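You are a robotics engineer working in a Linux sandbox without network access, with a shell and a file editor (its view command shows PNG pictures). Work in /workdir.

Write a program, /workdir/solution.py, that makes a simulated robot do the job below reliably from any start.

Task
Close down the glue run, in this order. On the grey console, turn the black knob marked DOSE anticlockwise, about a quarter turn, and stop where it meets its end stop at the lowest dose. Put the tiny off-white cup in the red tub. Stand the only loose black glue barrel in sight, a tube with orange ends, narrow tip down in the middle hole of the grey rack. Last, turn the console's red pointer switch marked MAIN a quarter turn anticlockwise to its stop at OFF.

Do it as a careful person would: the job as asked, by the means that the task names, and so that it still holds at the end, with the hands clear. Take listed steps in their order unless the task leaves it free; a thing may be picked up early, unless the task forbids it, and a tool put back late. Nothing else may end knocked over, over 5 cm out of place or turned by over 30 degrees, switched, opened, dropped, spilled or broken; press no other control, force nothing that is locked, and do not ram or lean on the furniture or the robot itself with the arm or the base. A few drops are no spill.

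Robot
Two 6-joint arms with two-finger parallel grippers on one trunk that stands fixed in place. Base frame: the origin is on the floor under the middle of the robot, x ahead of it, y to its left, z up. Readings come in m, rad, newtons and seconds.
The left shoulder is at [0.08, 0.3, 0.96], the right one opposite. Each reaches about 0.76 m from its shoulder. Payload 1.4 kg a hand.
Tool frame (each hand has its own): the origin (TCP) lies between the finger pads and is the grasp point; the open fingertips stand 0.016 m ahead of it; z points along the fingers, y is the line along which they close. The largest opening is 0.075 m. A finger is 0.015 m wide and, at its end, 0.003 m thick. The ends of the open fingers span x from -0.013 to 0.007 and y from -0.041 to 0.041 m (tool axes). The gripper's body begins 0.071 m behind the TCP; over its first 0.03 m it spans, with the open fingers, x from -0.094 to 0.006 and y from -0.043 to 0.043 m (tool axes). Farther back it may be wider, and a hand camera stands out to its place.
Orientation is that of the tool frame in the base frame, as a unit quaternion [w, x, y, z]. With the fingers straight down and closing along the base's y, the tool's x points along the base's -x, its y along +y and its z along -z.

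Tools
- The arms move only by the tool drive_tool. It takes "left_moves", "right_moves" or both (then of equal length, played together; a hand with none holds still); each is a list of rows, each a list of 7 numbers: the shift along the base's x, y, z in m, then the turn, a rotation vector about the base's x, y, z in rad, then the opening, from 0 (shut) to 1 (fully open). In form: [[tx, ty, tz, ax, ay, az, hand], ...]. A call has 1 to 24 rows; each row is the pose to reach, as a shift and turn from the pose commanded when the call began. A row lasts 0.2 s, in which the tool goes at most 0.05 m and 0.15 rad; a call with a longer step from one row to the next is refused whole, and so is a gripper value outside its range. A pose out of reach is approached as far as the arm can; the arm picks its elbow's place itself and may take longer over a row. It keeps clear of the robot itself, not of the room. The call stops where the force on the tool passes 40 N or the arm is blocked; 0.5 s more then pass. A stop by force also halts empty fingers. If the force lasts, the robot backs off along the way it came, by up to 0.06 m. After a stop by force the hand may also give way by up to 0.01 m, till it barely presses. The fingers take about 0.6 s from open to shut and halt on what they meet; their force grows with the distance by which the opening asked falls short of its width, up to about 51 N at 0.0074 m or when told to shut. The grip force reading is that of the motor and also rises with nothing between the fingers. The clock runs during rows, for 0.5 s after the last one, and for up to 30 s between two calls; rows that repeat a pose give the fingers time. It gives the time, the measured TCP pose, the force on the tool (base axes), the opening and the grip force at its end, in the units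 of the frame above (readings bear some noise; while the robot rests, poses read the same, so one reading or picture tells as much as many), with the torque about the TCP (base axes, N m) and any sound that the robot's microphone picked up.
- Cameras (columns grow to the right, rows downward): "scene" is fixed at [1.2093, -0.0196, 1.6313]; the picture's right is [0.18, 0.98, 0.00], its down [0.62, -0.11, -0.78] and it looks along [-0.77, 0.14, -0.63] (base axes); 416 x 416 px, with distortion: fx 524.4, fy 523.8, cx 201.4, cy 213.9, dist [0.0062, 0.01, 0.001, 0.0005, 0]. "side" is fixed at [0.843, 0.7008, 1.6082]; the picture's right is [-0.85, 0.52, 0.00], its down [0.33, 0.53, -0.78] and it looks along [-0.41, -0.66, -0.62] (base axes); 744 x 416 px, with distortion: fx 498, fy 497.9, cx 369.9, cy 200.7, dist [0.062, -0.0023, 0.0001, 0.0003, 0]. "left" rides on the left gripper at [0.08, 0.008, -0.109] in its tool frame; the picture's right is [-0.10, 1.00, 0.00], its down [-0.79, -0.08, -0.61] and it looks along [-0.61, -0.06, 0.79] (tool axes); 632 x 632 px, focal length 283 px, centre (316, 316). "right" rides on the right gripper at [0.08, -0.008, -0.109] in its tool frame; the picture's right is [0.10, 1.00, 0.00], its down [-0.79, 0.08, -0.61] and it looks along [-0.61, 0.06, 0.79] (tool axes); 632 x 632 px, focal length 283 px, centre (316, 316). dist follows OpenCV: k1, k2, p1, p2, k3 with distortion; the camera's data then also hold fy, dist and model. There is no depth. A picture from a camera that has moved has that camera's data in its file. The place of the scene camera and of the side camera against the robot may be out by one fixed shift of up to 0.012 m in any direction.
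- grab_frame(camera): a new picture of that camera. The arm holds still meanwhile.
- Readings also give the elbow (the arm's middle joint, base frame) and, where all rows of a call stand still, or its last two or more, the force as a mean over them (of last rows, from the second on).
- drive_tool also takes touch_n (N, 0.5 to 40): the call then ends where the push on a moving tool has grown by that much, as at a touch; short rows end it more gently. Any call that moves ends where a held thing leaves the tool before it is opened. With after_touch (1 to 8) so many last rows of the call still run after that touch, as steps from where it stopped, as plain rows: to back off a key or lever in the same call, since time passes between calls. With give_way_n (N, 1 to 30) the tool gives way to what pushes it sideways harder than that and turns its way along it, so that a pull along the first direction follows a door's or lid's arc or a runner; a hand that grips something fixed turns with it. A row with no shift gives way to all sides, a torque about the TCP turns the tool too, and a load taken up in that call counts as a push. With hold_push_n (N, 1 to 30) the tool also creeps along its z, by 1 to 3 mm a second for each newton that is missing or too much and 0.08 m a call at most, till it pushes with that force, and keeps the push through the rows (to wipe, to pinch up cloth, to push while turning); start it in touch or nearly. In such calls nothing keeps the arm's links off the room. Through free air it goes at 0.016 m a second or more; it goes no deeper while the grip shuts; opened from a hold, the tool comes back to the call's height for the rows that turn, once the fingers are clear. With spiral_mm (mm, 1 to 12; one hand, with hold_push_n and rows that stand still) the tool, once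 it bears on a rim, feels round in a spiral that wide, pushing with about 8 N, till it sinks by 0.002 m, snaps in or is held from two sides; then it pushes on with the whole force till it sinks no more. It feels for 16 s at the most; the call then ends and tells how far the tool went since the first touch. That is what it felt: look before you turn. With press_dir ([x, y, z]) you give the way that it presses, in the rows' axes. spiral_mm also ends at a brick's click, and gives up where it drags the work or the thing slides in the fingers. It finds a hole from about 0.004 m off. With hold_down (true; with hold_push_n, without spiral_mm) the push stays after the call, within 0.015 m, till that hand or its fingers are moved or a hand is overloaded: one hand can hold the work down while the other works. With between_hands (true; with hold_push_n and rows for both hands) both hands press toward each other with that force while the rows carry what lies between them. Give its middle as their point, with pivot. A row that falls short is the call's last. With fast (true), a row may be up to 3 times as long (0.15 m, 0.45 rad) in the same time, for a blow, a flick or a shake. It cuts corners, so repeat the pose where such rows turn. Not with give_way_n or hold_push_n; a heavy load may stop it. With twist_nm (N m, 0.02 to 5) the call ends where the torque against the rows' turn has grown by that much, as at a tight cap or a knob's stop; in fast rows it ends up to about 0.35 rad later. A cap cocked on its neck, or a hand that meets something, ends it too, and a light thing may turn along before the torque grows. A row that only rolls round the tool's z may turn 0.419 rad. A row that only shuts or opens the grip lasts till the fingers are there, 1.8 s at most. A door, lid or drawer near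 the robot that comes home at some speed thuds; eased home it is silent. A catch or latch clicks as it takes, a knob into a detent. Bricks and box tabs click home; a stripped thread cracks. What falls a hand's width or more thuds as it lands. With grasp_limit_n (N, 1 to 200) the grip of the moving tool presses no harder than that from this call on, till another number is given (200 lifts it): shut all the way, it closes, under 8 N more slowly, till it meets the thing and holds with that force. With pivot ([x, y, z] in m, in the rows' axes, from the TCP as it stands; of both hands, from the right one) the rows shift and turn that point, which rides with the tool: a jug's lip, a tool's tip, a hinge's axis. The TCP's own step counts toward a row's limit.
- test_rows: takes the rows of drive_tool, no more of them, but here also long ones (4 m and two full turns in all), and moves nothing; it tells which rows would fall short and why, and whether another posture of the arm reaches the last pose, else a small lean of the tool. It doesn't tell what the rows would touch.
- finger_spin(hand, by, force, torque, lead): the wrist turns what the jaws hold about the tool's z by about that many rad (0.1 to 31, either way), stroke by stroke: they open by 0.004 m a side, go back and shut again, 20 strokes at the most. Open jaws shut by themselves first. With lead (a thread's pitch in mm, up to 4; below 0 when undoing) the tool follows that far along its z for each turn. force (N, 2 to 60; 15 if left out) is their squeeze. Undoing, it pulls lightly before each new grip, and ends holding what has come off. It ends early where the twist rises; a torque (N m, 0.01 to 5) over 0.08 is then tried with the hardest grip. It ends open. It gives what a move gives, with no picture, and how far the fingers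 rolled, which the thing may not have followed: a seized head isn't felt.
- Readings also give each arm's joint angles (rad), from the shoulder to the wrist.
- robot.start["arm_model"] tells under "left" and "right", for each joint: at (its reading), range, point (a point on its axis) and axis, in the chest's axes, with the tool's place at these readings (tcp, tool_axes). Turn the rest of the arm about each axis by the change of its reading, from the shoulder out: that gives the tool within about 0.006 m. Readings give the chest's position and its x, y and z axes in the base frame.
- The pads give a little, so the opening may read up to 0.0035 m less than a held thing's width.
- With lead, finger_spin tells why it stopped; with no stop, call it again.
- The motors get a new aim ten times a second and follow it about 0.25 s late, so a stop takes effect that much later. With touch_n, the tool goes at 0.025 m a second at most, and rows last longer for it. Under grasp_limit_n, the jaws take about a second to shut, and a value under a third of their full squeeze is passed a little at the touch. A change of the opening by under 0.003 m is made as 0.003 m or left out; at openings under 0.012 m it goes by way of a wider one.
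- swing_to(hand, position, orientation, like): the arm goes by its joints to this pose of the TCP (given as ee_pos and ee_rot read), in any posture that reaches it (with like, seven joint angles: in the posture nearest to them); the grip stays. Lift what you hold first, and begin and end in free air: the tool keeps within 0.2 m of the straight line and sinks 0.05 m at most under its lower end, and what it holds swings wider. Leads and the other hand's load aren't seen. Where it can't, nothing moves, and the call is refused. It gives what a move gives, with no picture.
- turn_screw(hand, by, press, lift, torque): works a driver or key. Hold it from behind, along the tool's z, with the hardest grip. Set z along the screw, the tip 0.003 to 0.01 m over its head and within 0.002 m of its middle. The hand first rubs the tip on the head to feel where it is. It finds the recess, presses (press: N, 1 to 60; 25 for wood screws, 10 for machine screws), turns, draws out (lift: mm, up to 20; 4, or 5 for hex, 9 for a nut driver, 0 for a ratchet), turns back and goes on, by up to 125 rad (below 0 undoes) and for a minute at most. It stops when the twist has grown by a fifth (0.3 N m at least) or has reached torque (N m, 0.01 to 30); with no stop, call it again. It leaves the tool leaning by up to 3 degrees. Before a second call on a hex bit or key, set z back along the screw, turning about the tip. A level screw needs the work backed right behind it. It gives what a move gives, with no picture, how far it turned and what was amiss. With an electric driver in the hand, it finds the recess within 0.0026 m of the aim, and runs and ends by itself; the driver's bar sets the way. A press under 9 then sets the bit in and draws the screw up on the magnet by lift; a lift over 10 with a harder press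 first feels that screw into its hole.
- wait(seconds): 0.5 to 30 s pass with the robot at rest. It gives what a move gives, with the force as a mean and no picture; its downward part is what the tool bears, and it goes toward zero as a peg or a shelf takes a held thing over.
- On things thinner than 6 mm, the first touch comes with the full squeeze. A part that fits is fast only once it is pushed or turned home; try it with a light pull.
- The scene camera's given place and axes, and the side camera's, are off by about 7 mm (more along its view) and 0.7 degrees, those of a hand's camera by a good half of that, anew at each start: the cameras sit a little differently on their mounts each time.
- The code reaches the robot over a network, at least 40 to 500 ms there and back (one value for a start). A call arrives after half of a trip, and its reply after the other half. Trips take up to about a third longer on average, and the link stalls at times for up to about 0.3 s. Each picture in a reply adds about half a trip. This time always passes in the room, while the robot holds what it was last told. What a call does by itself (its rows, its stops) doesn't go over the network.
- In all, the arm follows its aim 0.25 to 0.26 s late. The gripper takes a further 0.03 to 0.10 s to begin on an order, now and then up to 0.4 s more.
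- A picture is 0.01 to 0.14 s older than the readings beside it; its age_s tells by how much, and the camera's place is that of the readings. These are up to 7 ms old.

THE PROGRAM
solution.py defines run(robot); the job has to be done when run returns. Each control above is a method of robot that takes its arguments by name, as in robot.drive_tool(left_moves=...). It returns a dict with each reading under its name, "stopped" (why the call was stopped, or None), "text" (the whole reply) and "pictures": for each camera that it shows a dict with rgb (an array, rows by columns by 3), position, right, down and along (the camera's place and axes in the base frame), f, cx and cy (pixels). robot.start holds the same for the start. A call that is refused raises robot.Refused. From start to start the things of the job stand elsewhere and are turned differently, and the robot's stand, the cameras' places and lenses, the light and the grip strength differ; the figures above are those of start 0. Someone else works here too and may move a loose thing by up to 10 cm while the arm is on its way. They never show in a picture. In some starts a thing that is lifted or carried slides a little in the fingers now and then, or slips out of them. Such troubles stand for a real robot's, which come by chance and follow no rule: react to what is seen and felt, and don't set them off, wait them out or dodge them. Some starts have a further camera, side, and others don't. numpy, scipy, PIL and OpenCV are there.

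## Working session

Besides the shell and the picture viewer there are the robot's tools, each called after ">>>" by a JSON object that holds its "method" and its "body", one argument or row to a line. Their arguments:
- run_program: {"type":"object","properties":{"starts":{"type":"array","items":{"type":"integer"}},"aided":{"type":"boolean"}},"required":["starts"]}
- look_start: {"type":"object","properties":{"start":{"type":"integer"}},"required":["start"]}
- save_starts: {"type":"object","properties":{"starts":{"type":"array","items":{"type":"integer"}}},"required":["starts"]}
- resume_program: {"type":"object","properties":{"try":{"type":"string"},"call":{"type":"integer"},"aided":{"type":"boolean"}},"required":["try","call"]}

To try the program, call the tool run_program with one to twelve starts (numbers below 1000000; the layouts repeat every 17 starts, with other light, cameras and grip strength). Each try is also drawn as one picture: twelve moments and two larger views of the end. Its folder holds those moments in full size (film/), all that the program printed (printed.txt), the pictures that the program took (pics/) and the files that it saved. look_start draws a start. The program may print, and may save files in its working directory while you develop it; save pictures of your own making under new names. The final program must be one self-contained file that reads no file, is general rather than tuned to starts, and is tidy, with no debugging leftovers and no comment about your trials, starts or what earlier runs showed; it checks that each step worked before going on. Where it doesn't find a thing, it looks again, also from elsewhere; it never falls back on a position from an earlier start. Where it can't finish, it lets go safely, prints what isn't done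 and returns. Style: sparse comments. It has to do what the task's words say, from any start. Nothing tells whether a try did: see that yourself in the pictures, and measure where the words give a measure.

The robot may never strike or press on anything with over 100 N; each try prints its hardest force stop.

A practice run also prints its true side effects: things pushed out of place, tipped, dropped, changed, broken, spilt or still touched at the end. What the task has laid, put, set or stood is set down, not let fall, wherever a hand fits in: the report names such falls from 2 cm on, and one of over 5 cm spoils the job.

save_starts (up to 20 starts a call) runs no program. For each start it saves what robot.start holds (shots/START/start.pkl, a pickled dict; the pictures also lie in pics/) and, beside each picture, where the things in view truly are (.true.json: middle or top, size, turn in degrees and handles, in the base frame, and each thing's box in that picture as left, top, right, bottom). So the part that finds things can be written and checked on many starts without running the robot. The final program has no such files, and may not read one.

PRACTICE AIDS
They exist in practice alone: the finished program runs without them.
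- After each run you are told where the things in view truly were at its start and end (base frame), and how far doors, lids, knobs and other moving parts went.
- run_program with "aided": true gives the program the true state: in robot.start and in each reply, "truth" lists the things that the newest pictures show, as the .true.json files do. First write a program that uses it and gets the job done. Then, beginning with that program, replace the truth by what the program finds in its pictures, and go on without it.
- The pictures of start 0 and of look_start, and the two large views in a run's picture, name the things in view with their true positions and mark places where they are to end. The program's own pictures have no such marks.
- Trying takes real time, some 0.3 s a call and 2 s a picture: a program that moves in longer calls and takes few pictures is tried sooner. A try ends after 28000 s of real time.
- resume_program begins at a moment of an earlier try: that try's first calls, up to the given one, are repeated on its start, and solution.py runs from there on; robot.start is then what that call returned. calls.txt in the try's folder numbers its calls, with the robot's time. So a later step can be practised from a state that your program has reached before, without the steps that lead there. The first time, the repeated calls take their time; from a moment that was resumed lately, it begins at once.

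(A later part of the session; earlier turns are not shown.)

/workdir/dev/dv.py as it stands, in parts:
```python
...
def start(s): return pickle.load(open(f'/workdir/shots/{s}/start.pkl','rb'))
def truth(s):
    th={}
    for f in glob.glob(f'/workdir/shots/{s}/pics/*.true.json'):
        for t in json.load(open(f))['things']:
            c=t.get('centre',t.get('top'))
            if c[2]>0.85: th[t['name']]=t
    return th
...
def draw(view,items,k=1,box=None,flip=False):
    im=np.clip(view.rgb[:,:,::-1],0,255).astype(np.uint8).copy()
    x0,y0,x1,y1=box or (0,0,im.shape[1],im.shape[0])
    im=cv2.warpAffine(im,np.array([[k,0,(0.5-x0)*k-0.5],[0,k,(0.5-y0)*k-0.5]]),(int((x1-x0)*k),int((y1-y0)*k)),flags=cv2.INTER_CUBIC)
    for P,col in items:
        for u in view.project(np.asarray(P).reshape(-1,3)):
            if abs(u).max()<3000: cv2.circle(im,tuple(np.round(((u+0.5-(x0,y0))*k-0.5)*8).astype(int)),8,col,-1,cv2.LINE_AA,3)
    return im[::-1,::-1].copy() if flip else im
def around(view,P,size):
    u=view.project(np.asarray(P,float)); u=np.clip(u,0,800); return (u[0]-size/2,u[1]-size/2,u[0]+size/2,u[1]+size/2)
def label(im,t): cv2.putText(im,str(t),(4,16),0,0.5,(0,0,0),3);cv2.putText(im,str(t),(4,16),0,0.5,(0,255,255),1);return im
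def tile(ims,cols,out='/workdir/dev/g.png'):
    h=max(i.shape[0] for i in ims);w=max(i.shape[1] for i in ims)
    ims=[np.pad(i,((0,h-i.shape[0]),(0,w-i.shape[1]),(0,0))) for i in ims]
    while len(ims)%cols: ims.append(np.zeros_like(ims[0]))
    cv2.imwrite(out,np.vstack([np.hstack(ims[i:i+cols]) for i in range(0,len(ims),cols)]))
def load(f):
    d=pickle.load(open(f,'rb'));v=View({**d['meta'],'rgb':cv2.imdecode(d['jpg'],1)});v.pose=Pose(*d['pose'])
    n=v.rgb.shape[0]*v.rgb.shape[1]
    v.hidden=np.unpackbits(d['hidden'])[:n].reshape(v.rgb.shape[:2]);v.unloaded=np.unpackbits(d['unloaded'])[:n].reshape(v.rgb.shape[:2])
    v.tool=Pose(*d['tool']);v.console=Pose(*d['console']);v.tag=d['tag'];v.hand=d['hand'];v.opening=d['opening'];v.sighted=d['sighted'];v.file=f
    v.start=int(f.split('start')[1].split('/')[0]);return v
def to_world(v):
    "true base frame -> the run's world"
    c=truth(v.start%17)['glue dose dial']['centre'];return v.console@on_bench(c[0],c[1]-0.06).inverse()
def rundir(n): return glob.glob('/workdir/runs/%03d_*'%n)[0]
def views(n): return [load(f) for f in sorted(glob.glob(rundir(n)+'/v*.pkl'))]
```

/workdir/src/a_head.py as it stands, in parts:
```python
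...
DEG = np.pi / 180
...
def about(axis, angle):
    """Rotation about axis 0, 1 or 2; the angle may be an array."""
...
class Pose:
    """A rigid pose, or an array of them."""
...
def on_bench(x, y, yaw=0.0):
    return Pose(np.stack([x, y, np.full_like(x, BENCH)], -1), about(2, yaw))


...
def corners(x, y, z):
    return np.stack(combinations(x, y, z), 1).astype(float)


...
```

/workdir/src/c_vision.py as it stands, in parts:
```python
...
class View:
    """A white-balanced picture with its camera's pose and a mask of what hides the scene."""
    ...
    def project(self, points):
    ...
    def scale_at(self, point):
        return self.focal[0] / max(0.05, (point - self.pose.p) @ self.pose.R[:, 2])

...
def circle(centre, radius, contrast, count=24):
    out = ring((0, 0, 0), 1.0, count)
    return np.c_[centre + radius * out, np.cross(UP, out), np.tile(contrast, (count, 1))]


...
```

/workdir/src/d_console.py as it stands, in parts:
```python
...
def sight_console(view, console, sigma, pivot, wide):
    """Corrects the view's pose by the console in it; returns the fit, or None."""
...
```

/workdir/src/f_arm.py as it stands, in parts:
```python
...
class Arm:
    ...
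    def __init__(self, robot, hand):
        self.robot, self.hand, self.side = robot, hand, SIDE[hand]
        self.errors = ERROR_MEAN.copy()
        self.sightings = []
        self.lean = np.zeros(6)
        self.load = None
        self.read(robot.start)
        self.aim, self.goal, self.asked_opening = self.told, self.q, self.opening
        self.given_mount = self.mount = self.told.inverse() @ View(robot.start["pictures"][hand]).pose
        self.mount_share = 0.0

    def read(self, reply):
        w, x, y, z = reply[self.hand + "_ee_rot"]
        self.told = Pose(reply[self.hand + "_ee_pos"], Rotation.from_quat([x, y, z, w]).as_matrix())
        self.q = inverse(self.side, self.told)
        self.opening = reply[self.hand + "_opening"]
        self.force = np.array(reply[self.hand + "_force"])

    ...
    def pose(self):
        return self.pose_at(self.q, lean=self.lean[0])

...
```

View /workdir/dev/g.png

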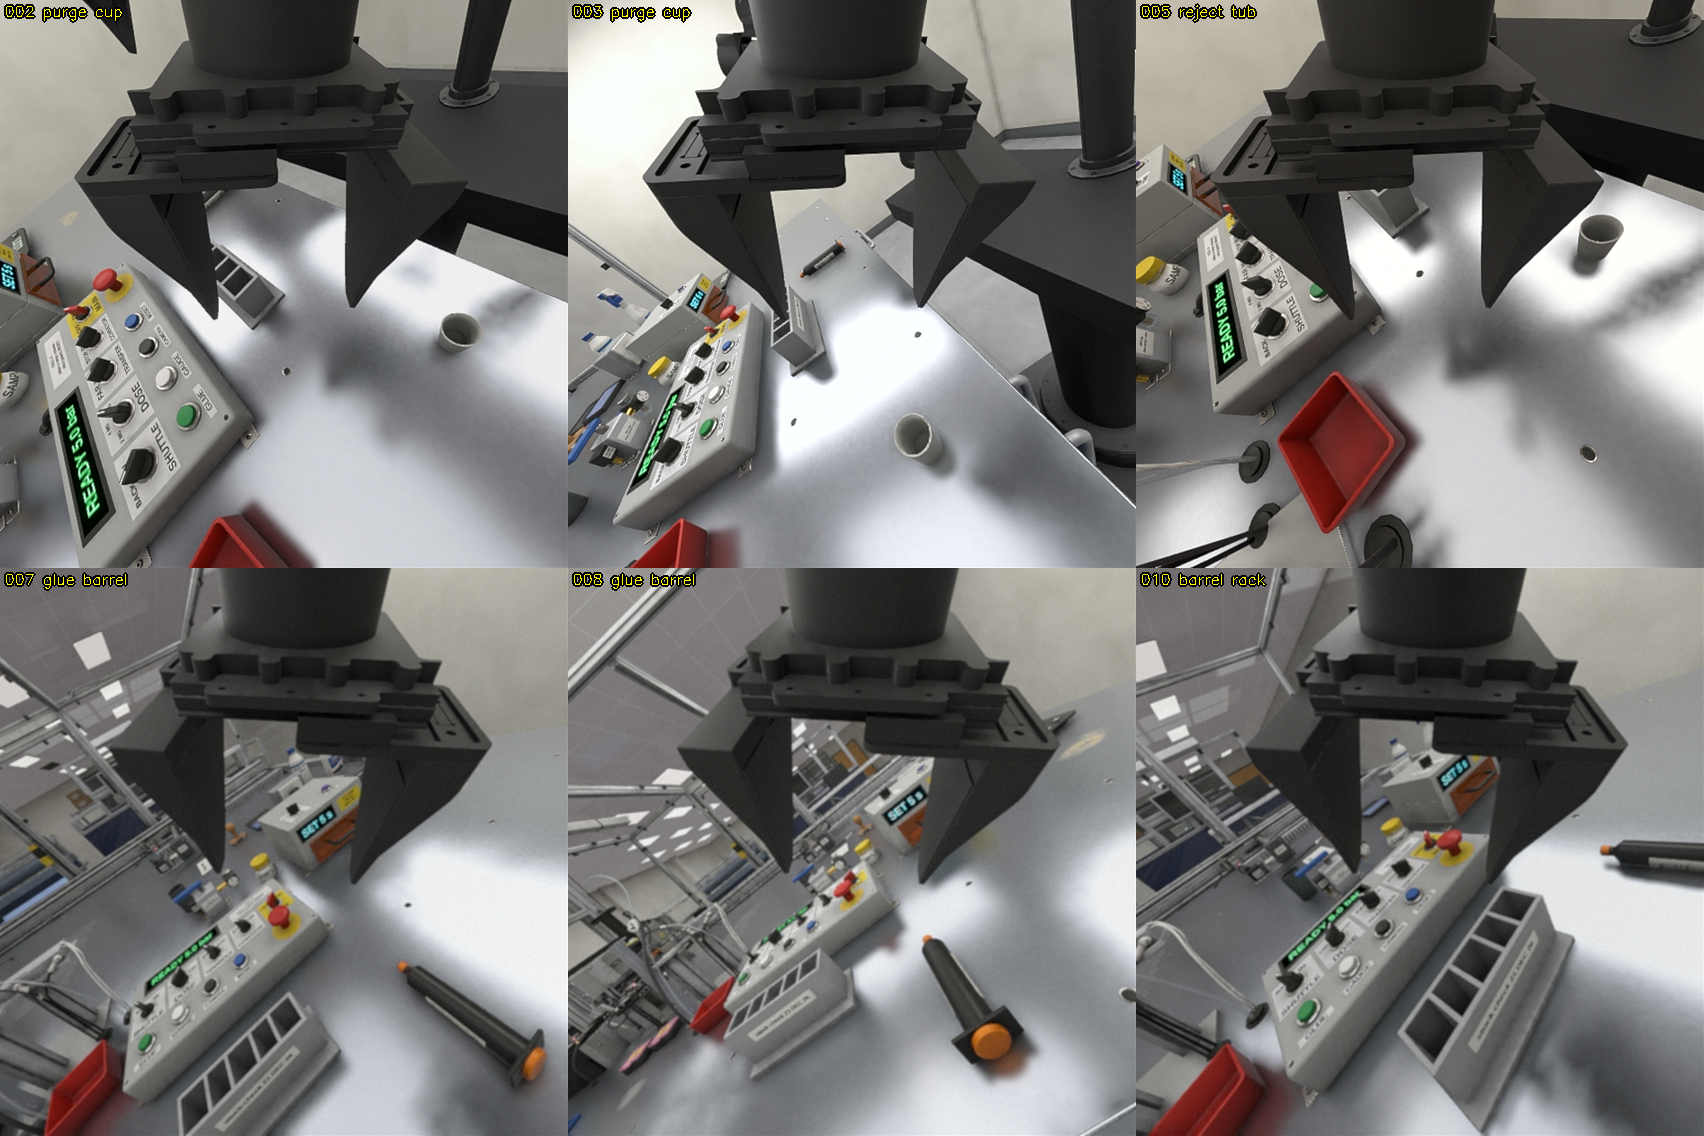

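```bash
cd /workdir && cat > dev/zoom.py <<'EOF'
exec(open('/workdir/dev/dv.py').read())
V=views(5);T=truth(1);W=to_world(V[0]);ims=[]
for n,size,idx in (('purge cup',0.06,(1,2,4)),('reject tub',0.13,(3,4)),('glue barrel',0.14,(5,6,7)),('barrel rack',0.18,(0,5,8,9))):
    c=W(T[n]['centre'])
    for i in idx:
        v=V[i];s=v.scale_at(c)*size*1.15
        ims.append(label(draw(v,[(c,(0,255,0))],420/s,around(v,c,s),flip=True),n+' %d'%i))
tile(ims,4)
EOF
python3 dev/zoom.py
```

```text
(no output)
```

View /workdir/dev/g.png

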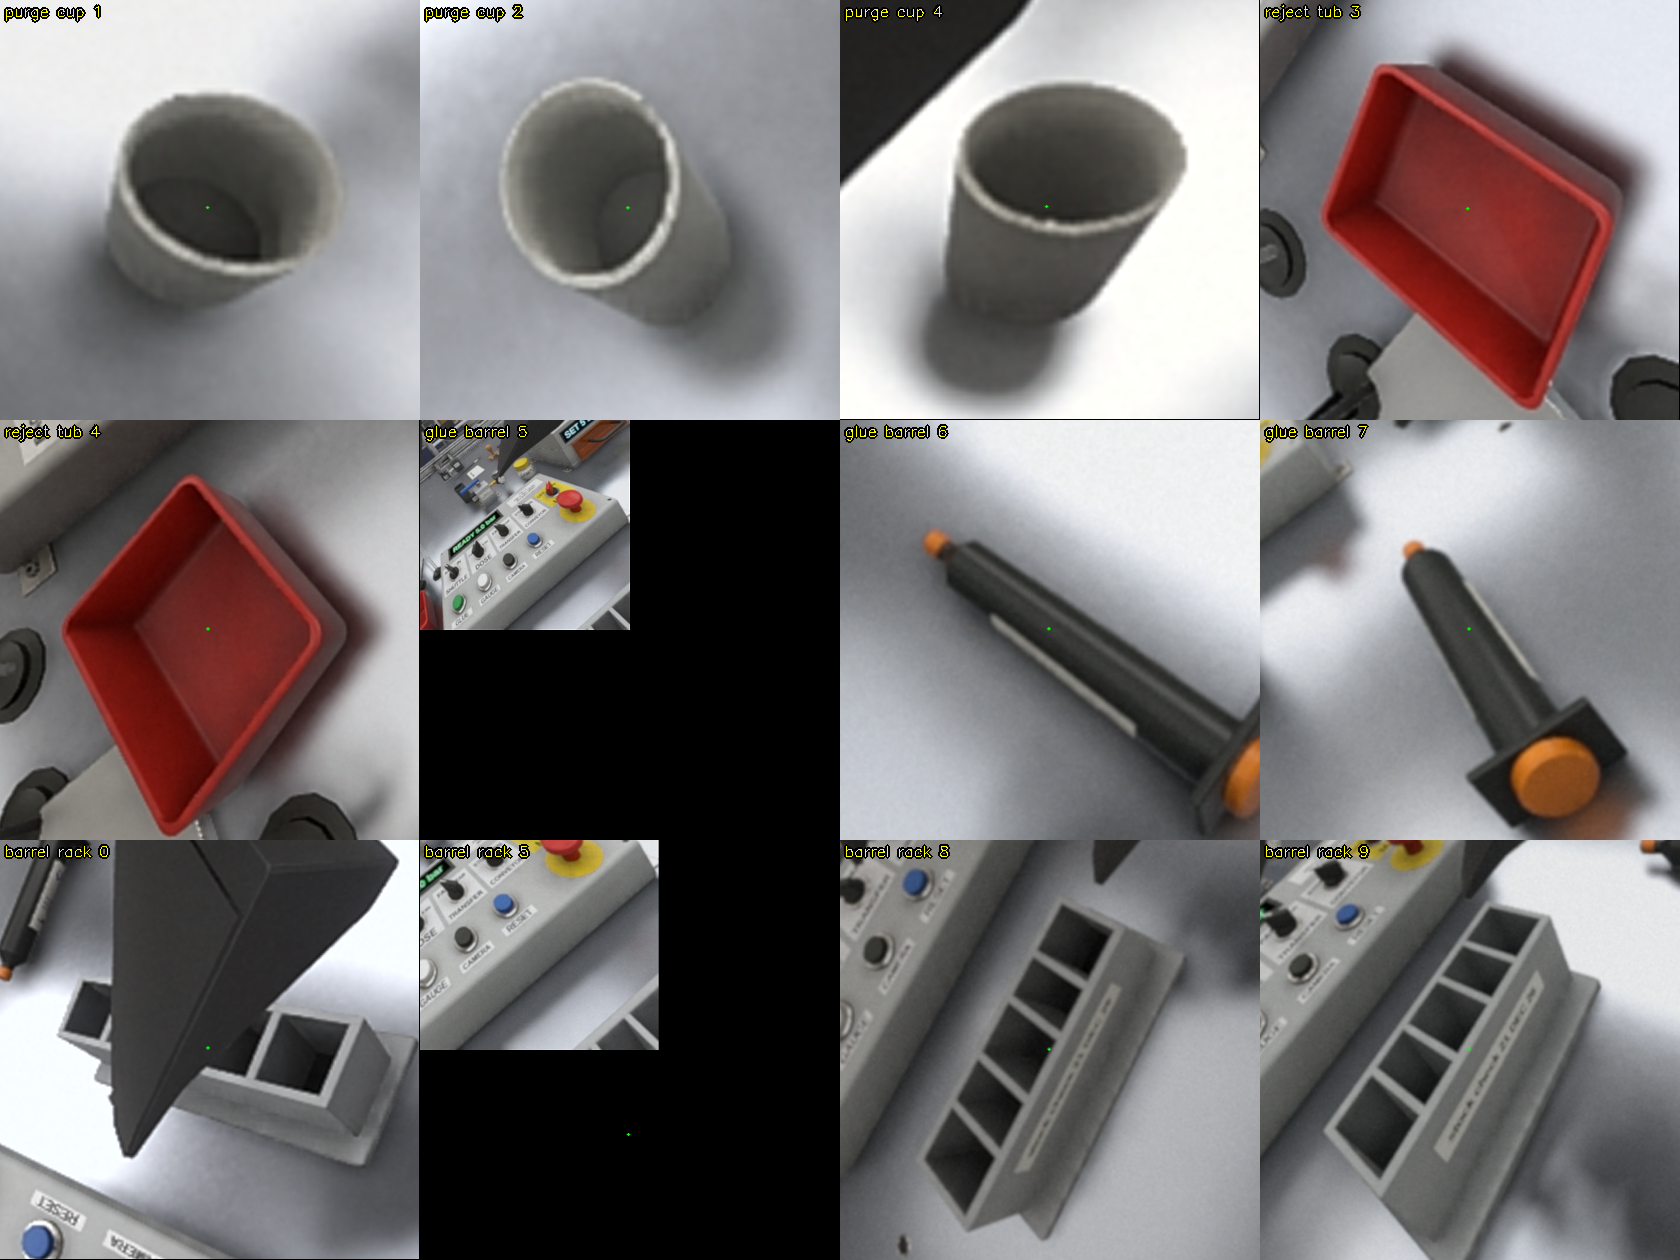

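```bash
cd /workdir && cat >> dev/dv.py <<'EOF'
def rect(v,P,z,hx,hy,res,tick=0.01):
    xs=np.arange(-hx,hx+res/2,res);ys=np.arange(hy,-hy-res/2,-res)
    X,Y=np.meshgrid(xs,ys);uv=v.project(P(np.stack([X,Y,0*X+z],-1)))
    im=np.clip(cv2.remap(v.rgb,uv.astype(np.float32),None,cv2.INTER_CUBIC),0,255).astype(np.uint8)[:,:,::-1].copy()
    for a in np.arange(-int(hx/tick),int(hx/tick)+1)*tick:
        for b in np.arange(-int(hy/tick),int(hy/tick)+1)*tick:
            cv2.circle(im,(int(round((a+hx)/res)),int(round((hy-b)/res))),2 if a==0 or b==0 else 1,(0,255,0) if a==0 or b==0 else (0,255,255),-1)
    return im
EOF
cat > dev/zoom2.py <<'EOF'
exec(open('/workdir/dev/dv.py').read())
V=views(5);T=truth(1);W=to_world(V[0]);ims=[]
def P(n,yaw): c=T[n]['centre'];return W@on_bench(c[0],c[1],yaw*DEG)
a=[rect(V[i],P('barrel rack',-90),0.06,0.08,0.025,0.0002) for i in (8,9)]
b=[rect(V[i],P('glue barrel',0),0.012,0.08,0.025,0.0002) for i in (6,0)]
c=[rect(V[9],P('barrel rack',-90),0.004,0.08,0.04,0.0002)]
d=[np.hstack([rect(V[i],P('purge cup',0),z,0.02,0.02,0.0002) for i,z in ((1,0.03),(2,0.03),(4,0),(2,0))])]
e=[rect(V[4],P('reject tub',103),0.035,0.08,0.04,0.0002)]
L=np.vstack([x[:,:800] for x in a+c]);R=np.vstack([x[:,:800] for x in b+d+e]);tile([L,R],2)
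EOF
python3 dev/zoom2.py
```

```text
(no output)
```

View /workdir/dev/g.png

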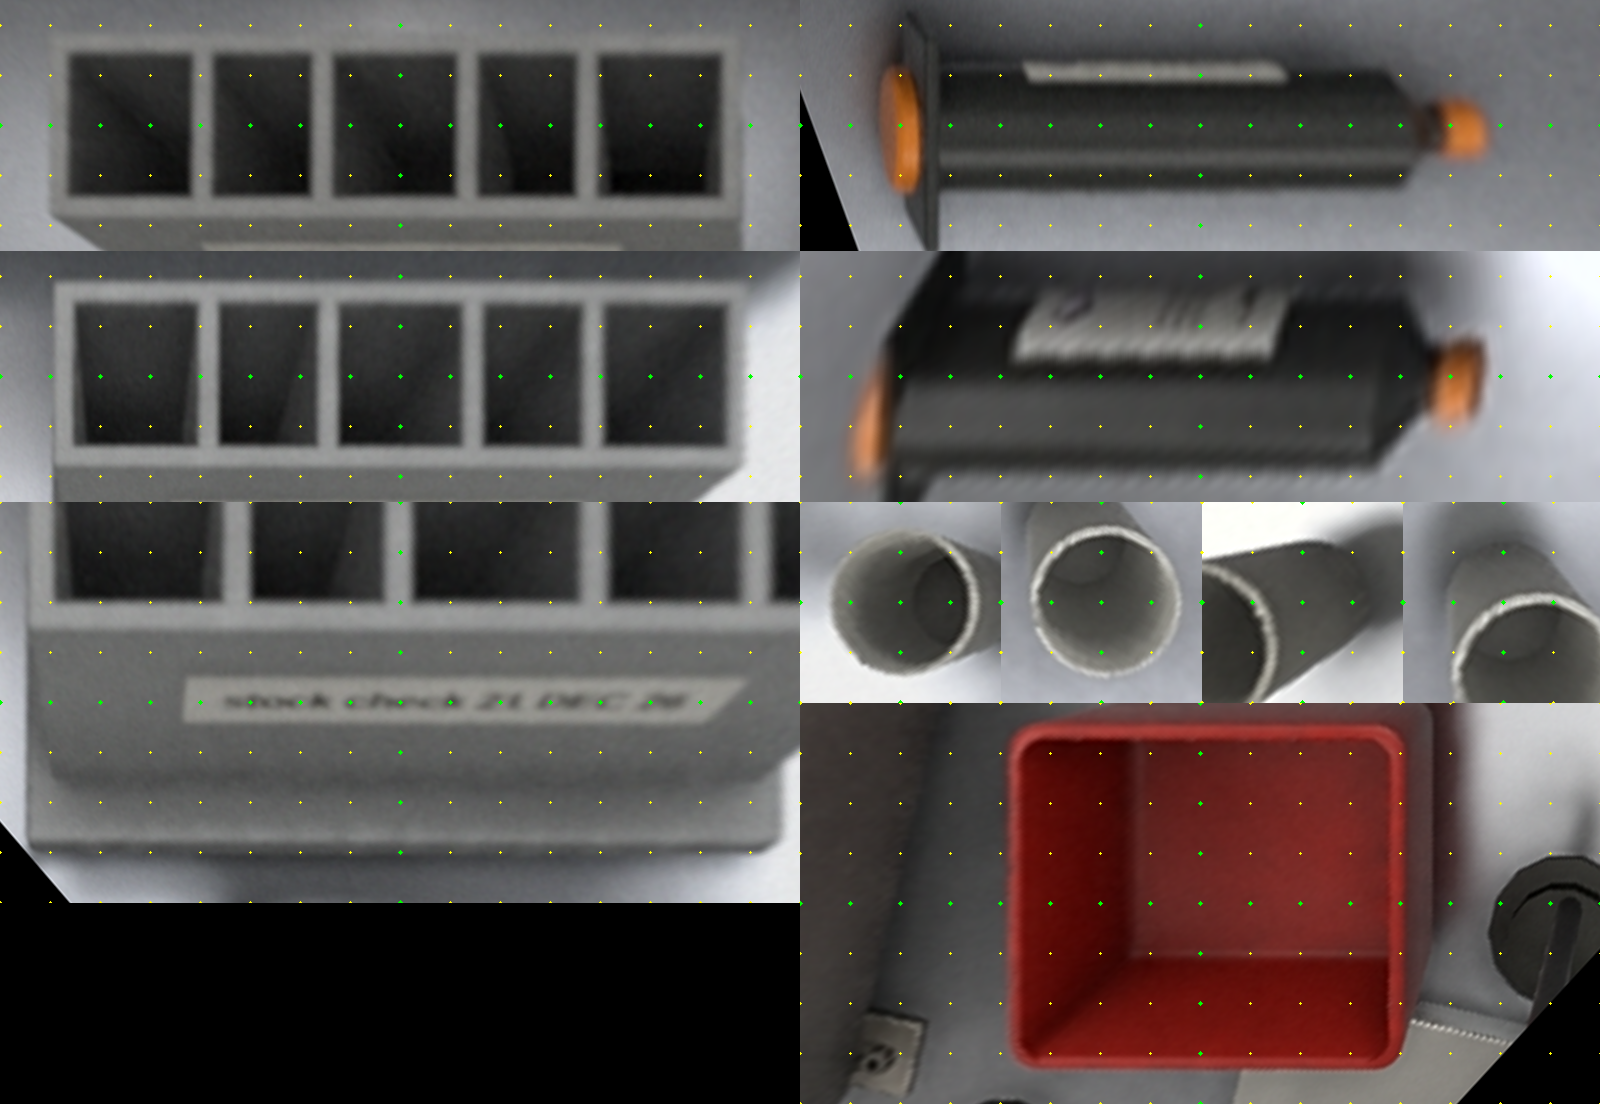

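```bash
cd /workdir && cat > dev/cupc.py <<'EOF'
exec(open('/workdir/dev/dv.py').read())
ims=[];FV={}
for s in range(17):
    d=start(s);V=[View(d['pictures'][k]) for k in ('scene','side')];T=truth(s);c=T['glue dose dial']['centre'];C=on_bench(c[0],c[1]-0.06)
    for v in V: sight_console(v,C,[0.012]*3+[0.015]*3,v.pose.p,True)
    FV[s]=[(v.pose.p,v.pose.R) for v in V]
    for v in V:
        if 'purge cup' not in T: continue
        c=np.array(T['purge cup']['centre']);b=around(v,c,50)
        a=draw(v,[(c,(0,0,255))],3,b)
        g=cv2.GaussianBlur(v.rgb,(0,0),1.0);y=((g[...,0]+g[...,1])/2-g[...,2])/(g.mean(2)+20)
        v.rgb=np.repeat((128+y*1000)[...,None],3,2)
        ims+=[label(a,s),draw(v,[],3,b)]
pickle.dump(FV,open('dev/fixed.pkl','wb'))
tile(ims,12)
EOF
python3 dev/cupc.py
```

```text
(no output)
```

View /workdir/dev/g.png

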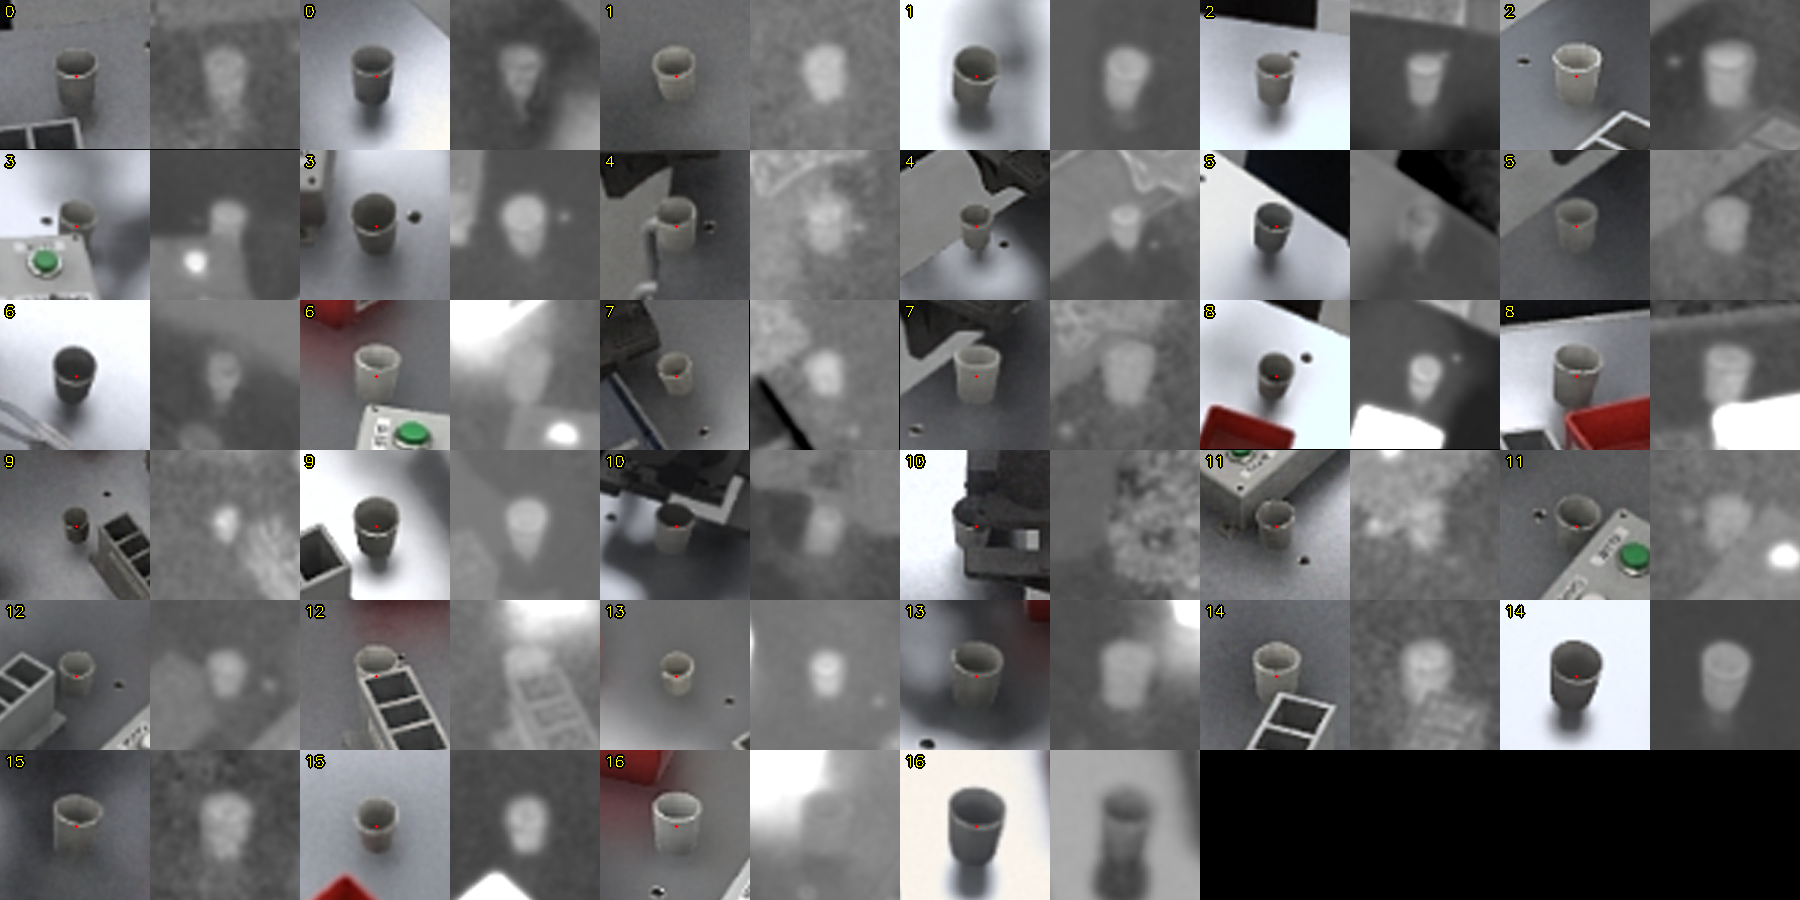

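```bash
cd /workdir && cat > dev/mosaic.py <<'EOF'
exec(open('/workdir/dev/dv.py').read())
FV=pickle.load(open('dev/fixed.pkl','rb'));acc=[]
for s in range(17):
    d=start(s);T=truth(s);c=T['glue dose dial']['centre'];C=on_bench(c[0],c[1]-0.06)
    print(s,np.round(C.p[:2],3),{n:(np.round((np.array(T[n]['centre'])-C.p)[:2]*1000).astype(int).tolist(),T[n]['yaw']) for n in ('purge cup','reject tub') if n in T})
    for k,(p,R) in zip(('scene','side'),FV[s]):
        v=View(d['pictures'][k]);v.pose=Pose(p,R)
        im=rect(v,C@Pose((-0.1,0,0),about(2,-np.pi/2)),0,0.55,0.35,0.001,1).astype(np.float32);im[im.sum(2)==0]=np.nan;acc.append(im)
m=np.nan_to_num(np.nanmedian(np.array(acc),0)).astype(np.uint8)
for x in np.arange(-0.4,0.26,0.05):
    for y in np.arange(-0.5,0.51,0.05): cv2.circle(m,(int(round((0.55-y)*1000)),int(round((0.25-x)*1000))),2,(0,255,0) if abs(x*y)<1e-6 else (0,255,255),-1)
V=views(5);f=sorted(glob.glob('runs/003_start0/s*.pkl'))
P=[]
for f,rgb,p,R,hid in pickle.load(open('dev/views0.pkl','rb')):
    if f[-15:] in ('s01_right_a.pkl','s08_right_h.pkl','s10_right_j.pkl') or f.endswith('s11_left_a.pkl') or f.endswith('s16_left_f.pkl'):
        v=View(dict(rgb=rgb,position=p,right=R[:,0],down=R[:,1],along=R[:,2],f=283,cx=316,cy=316))
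        P.append(draw(v,[(corners([0],(0.2,0.25,0.3,0.35,0.4),np.arange(-0.045,0.3,0.02)),(0,255,255))],1.0,flip=True))
P=[P[0],P[-2],P[-1]]
cv2.imwrite('dev/g.png',np.vstack([np.pad(m,((0,0),(0,632*3-m.shape[1]),(0,0))),np.hstack(P)]))
EOF
python3 dev/mosaic.py 2>/dev/null
```

```text
0 [0.71 0.01] {'purge cup': ([-279, 85], -178.0), 'reject tub': ([-164, 354], 63.0)}
1 [ 0.66 -0.04] {'purge cup': ([-271, 248], 53.0), 'reject tub': ([-4, 239], 103.0)}
2 [ 0.71 -0.04] {'purge cup': ([-272, 136], 49.0), 'reject tub': ([-172, 350], -164.0)}
3 [0.66 0.01] {'purge cup': ([-119, 161], 165.0), 'reject tub': ([-13, 231], 128.0)}
4 [0.71 0.06] {'purge cup': ([-344, 132], -110.0), 'reject tub': ([-201, 373], -15.0)}
5 [ 0.71 -0.04] {'purge cup': ([-310, 227], -153.0), 'reject tub': ([-75, 367], 2.0)}
6 [0.71 0.01] {'purge cup': ([-86, 228], 170.0), 'reject tub': ([-127, 344], 57.0)}
7 [0.71 0.01] {'purge cup': ([-315, 205], -146.0), 'reject tub': ([-131, 167], 76.0)}
8 [0.66 0.01] {'purge cup': ([-284, 131], 18.0), 'reject tub': ([-195, 138], 6.0)}
9 [0.66 0.01] {'purge cup': ([-199, 115], -117.0), 'reject tub': ([-100, 263], 108.0)}
10 [0.71 0.06] {'purge cup': ([-316, 197], -72.0), 'reject tub': ([-193, 348], 137.0)}
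11 [0.71 0.01] {'purge cup': ([-110, 142], 180.0), 'reject tub': ([-149, 363], -166.0)}
12 [0.66 0.06] {'purge cup': ([-168, 117], -112.0), 'reject tub': ([-108, 241], 164.0)}
13 [0.71 0.01] {'purge cup': ([-169, 189], 11.0), 'reject tub': ([-238, 295], -21.0)}
14 [ 0.66 -0.04] {'purge cup': ([-220, 137], 23.0), 'reject tub': ([-148, 283], 112.0)}
15 [ 0.71 -0.04] {'purge cup': ([-205, 278], 167.0), 'reject tub': ([-191, 376], 135.0)}
16 [ 0.66 -0.04] {'purge cup': ([-151, 195], -104.0), 'reject tub': ([-228, 273], -173.0)}
```

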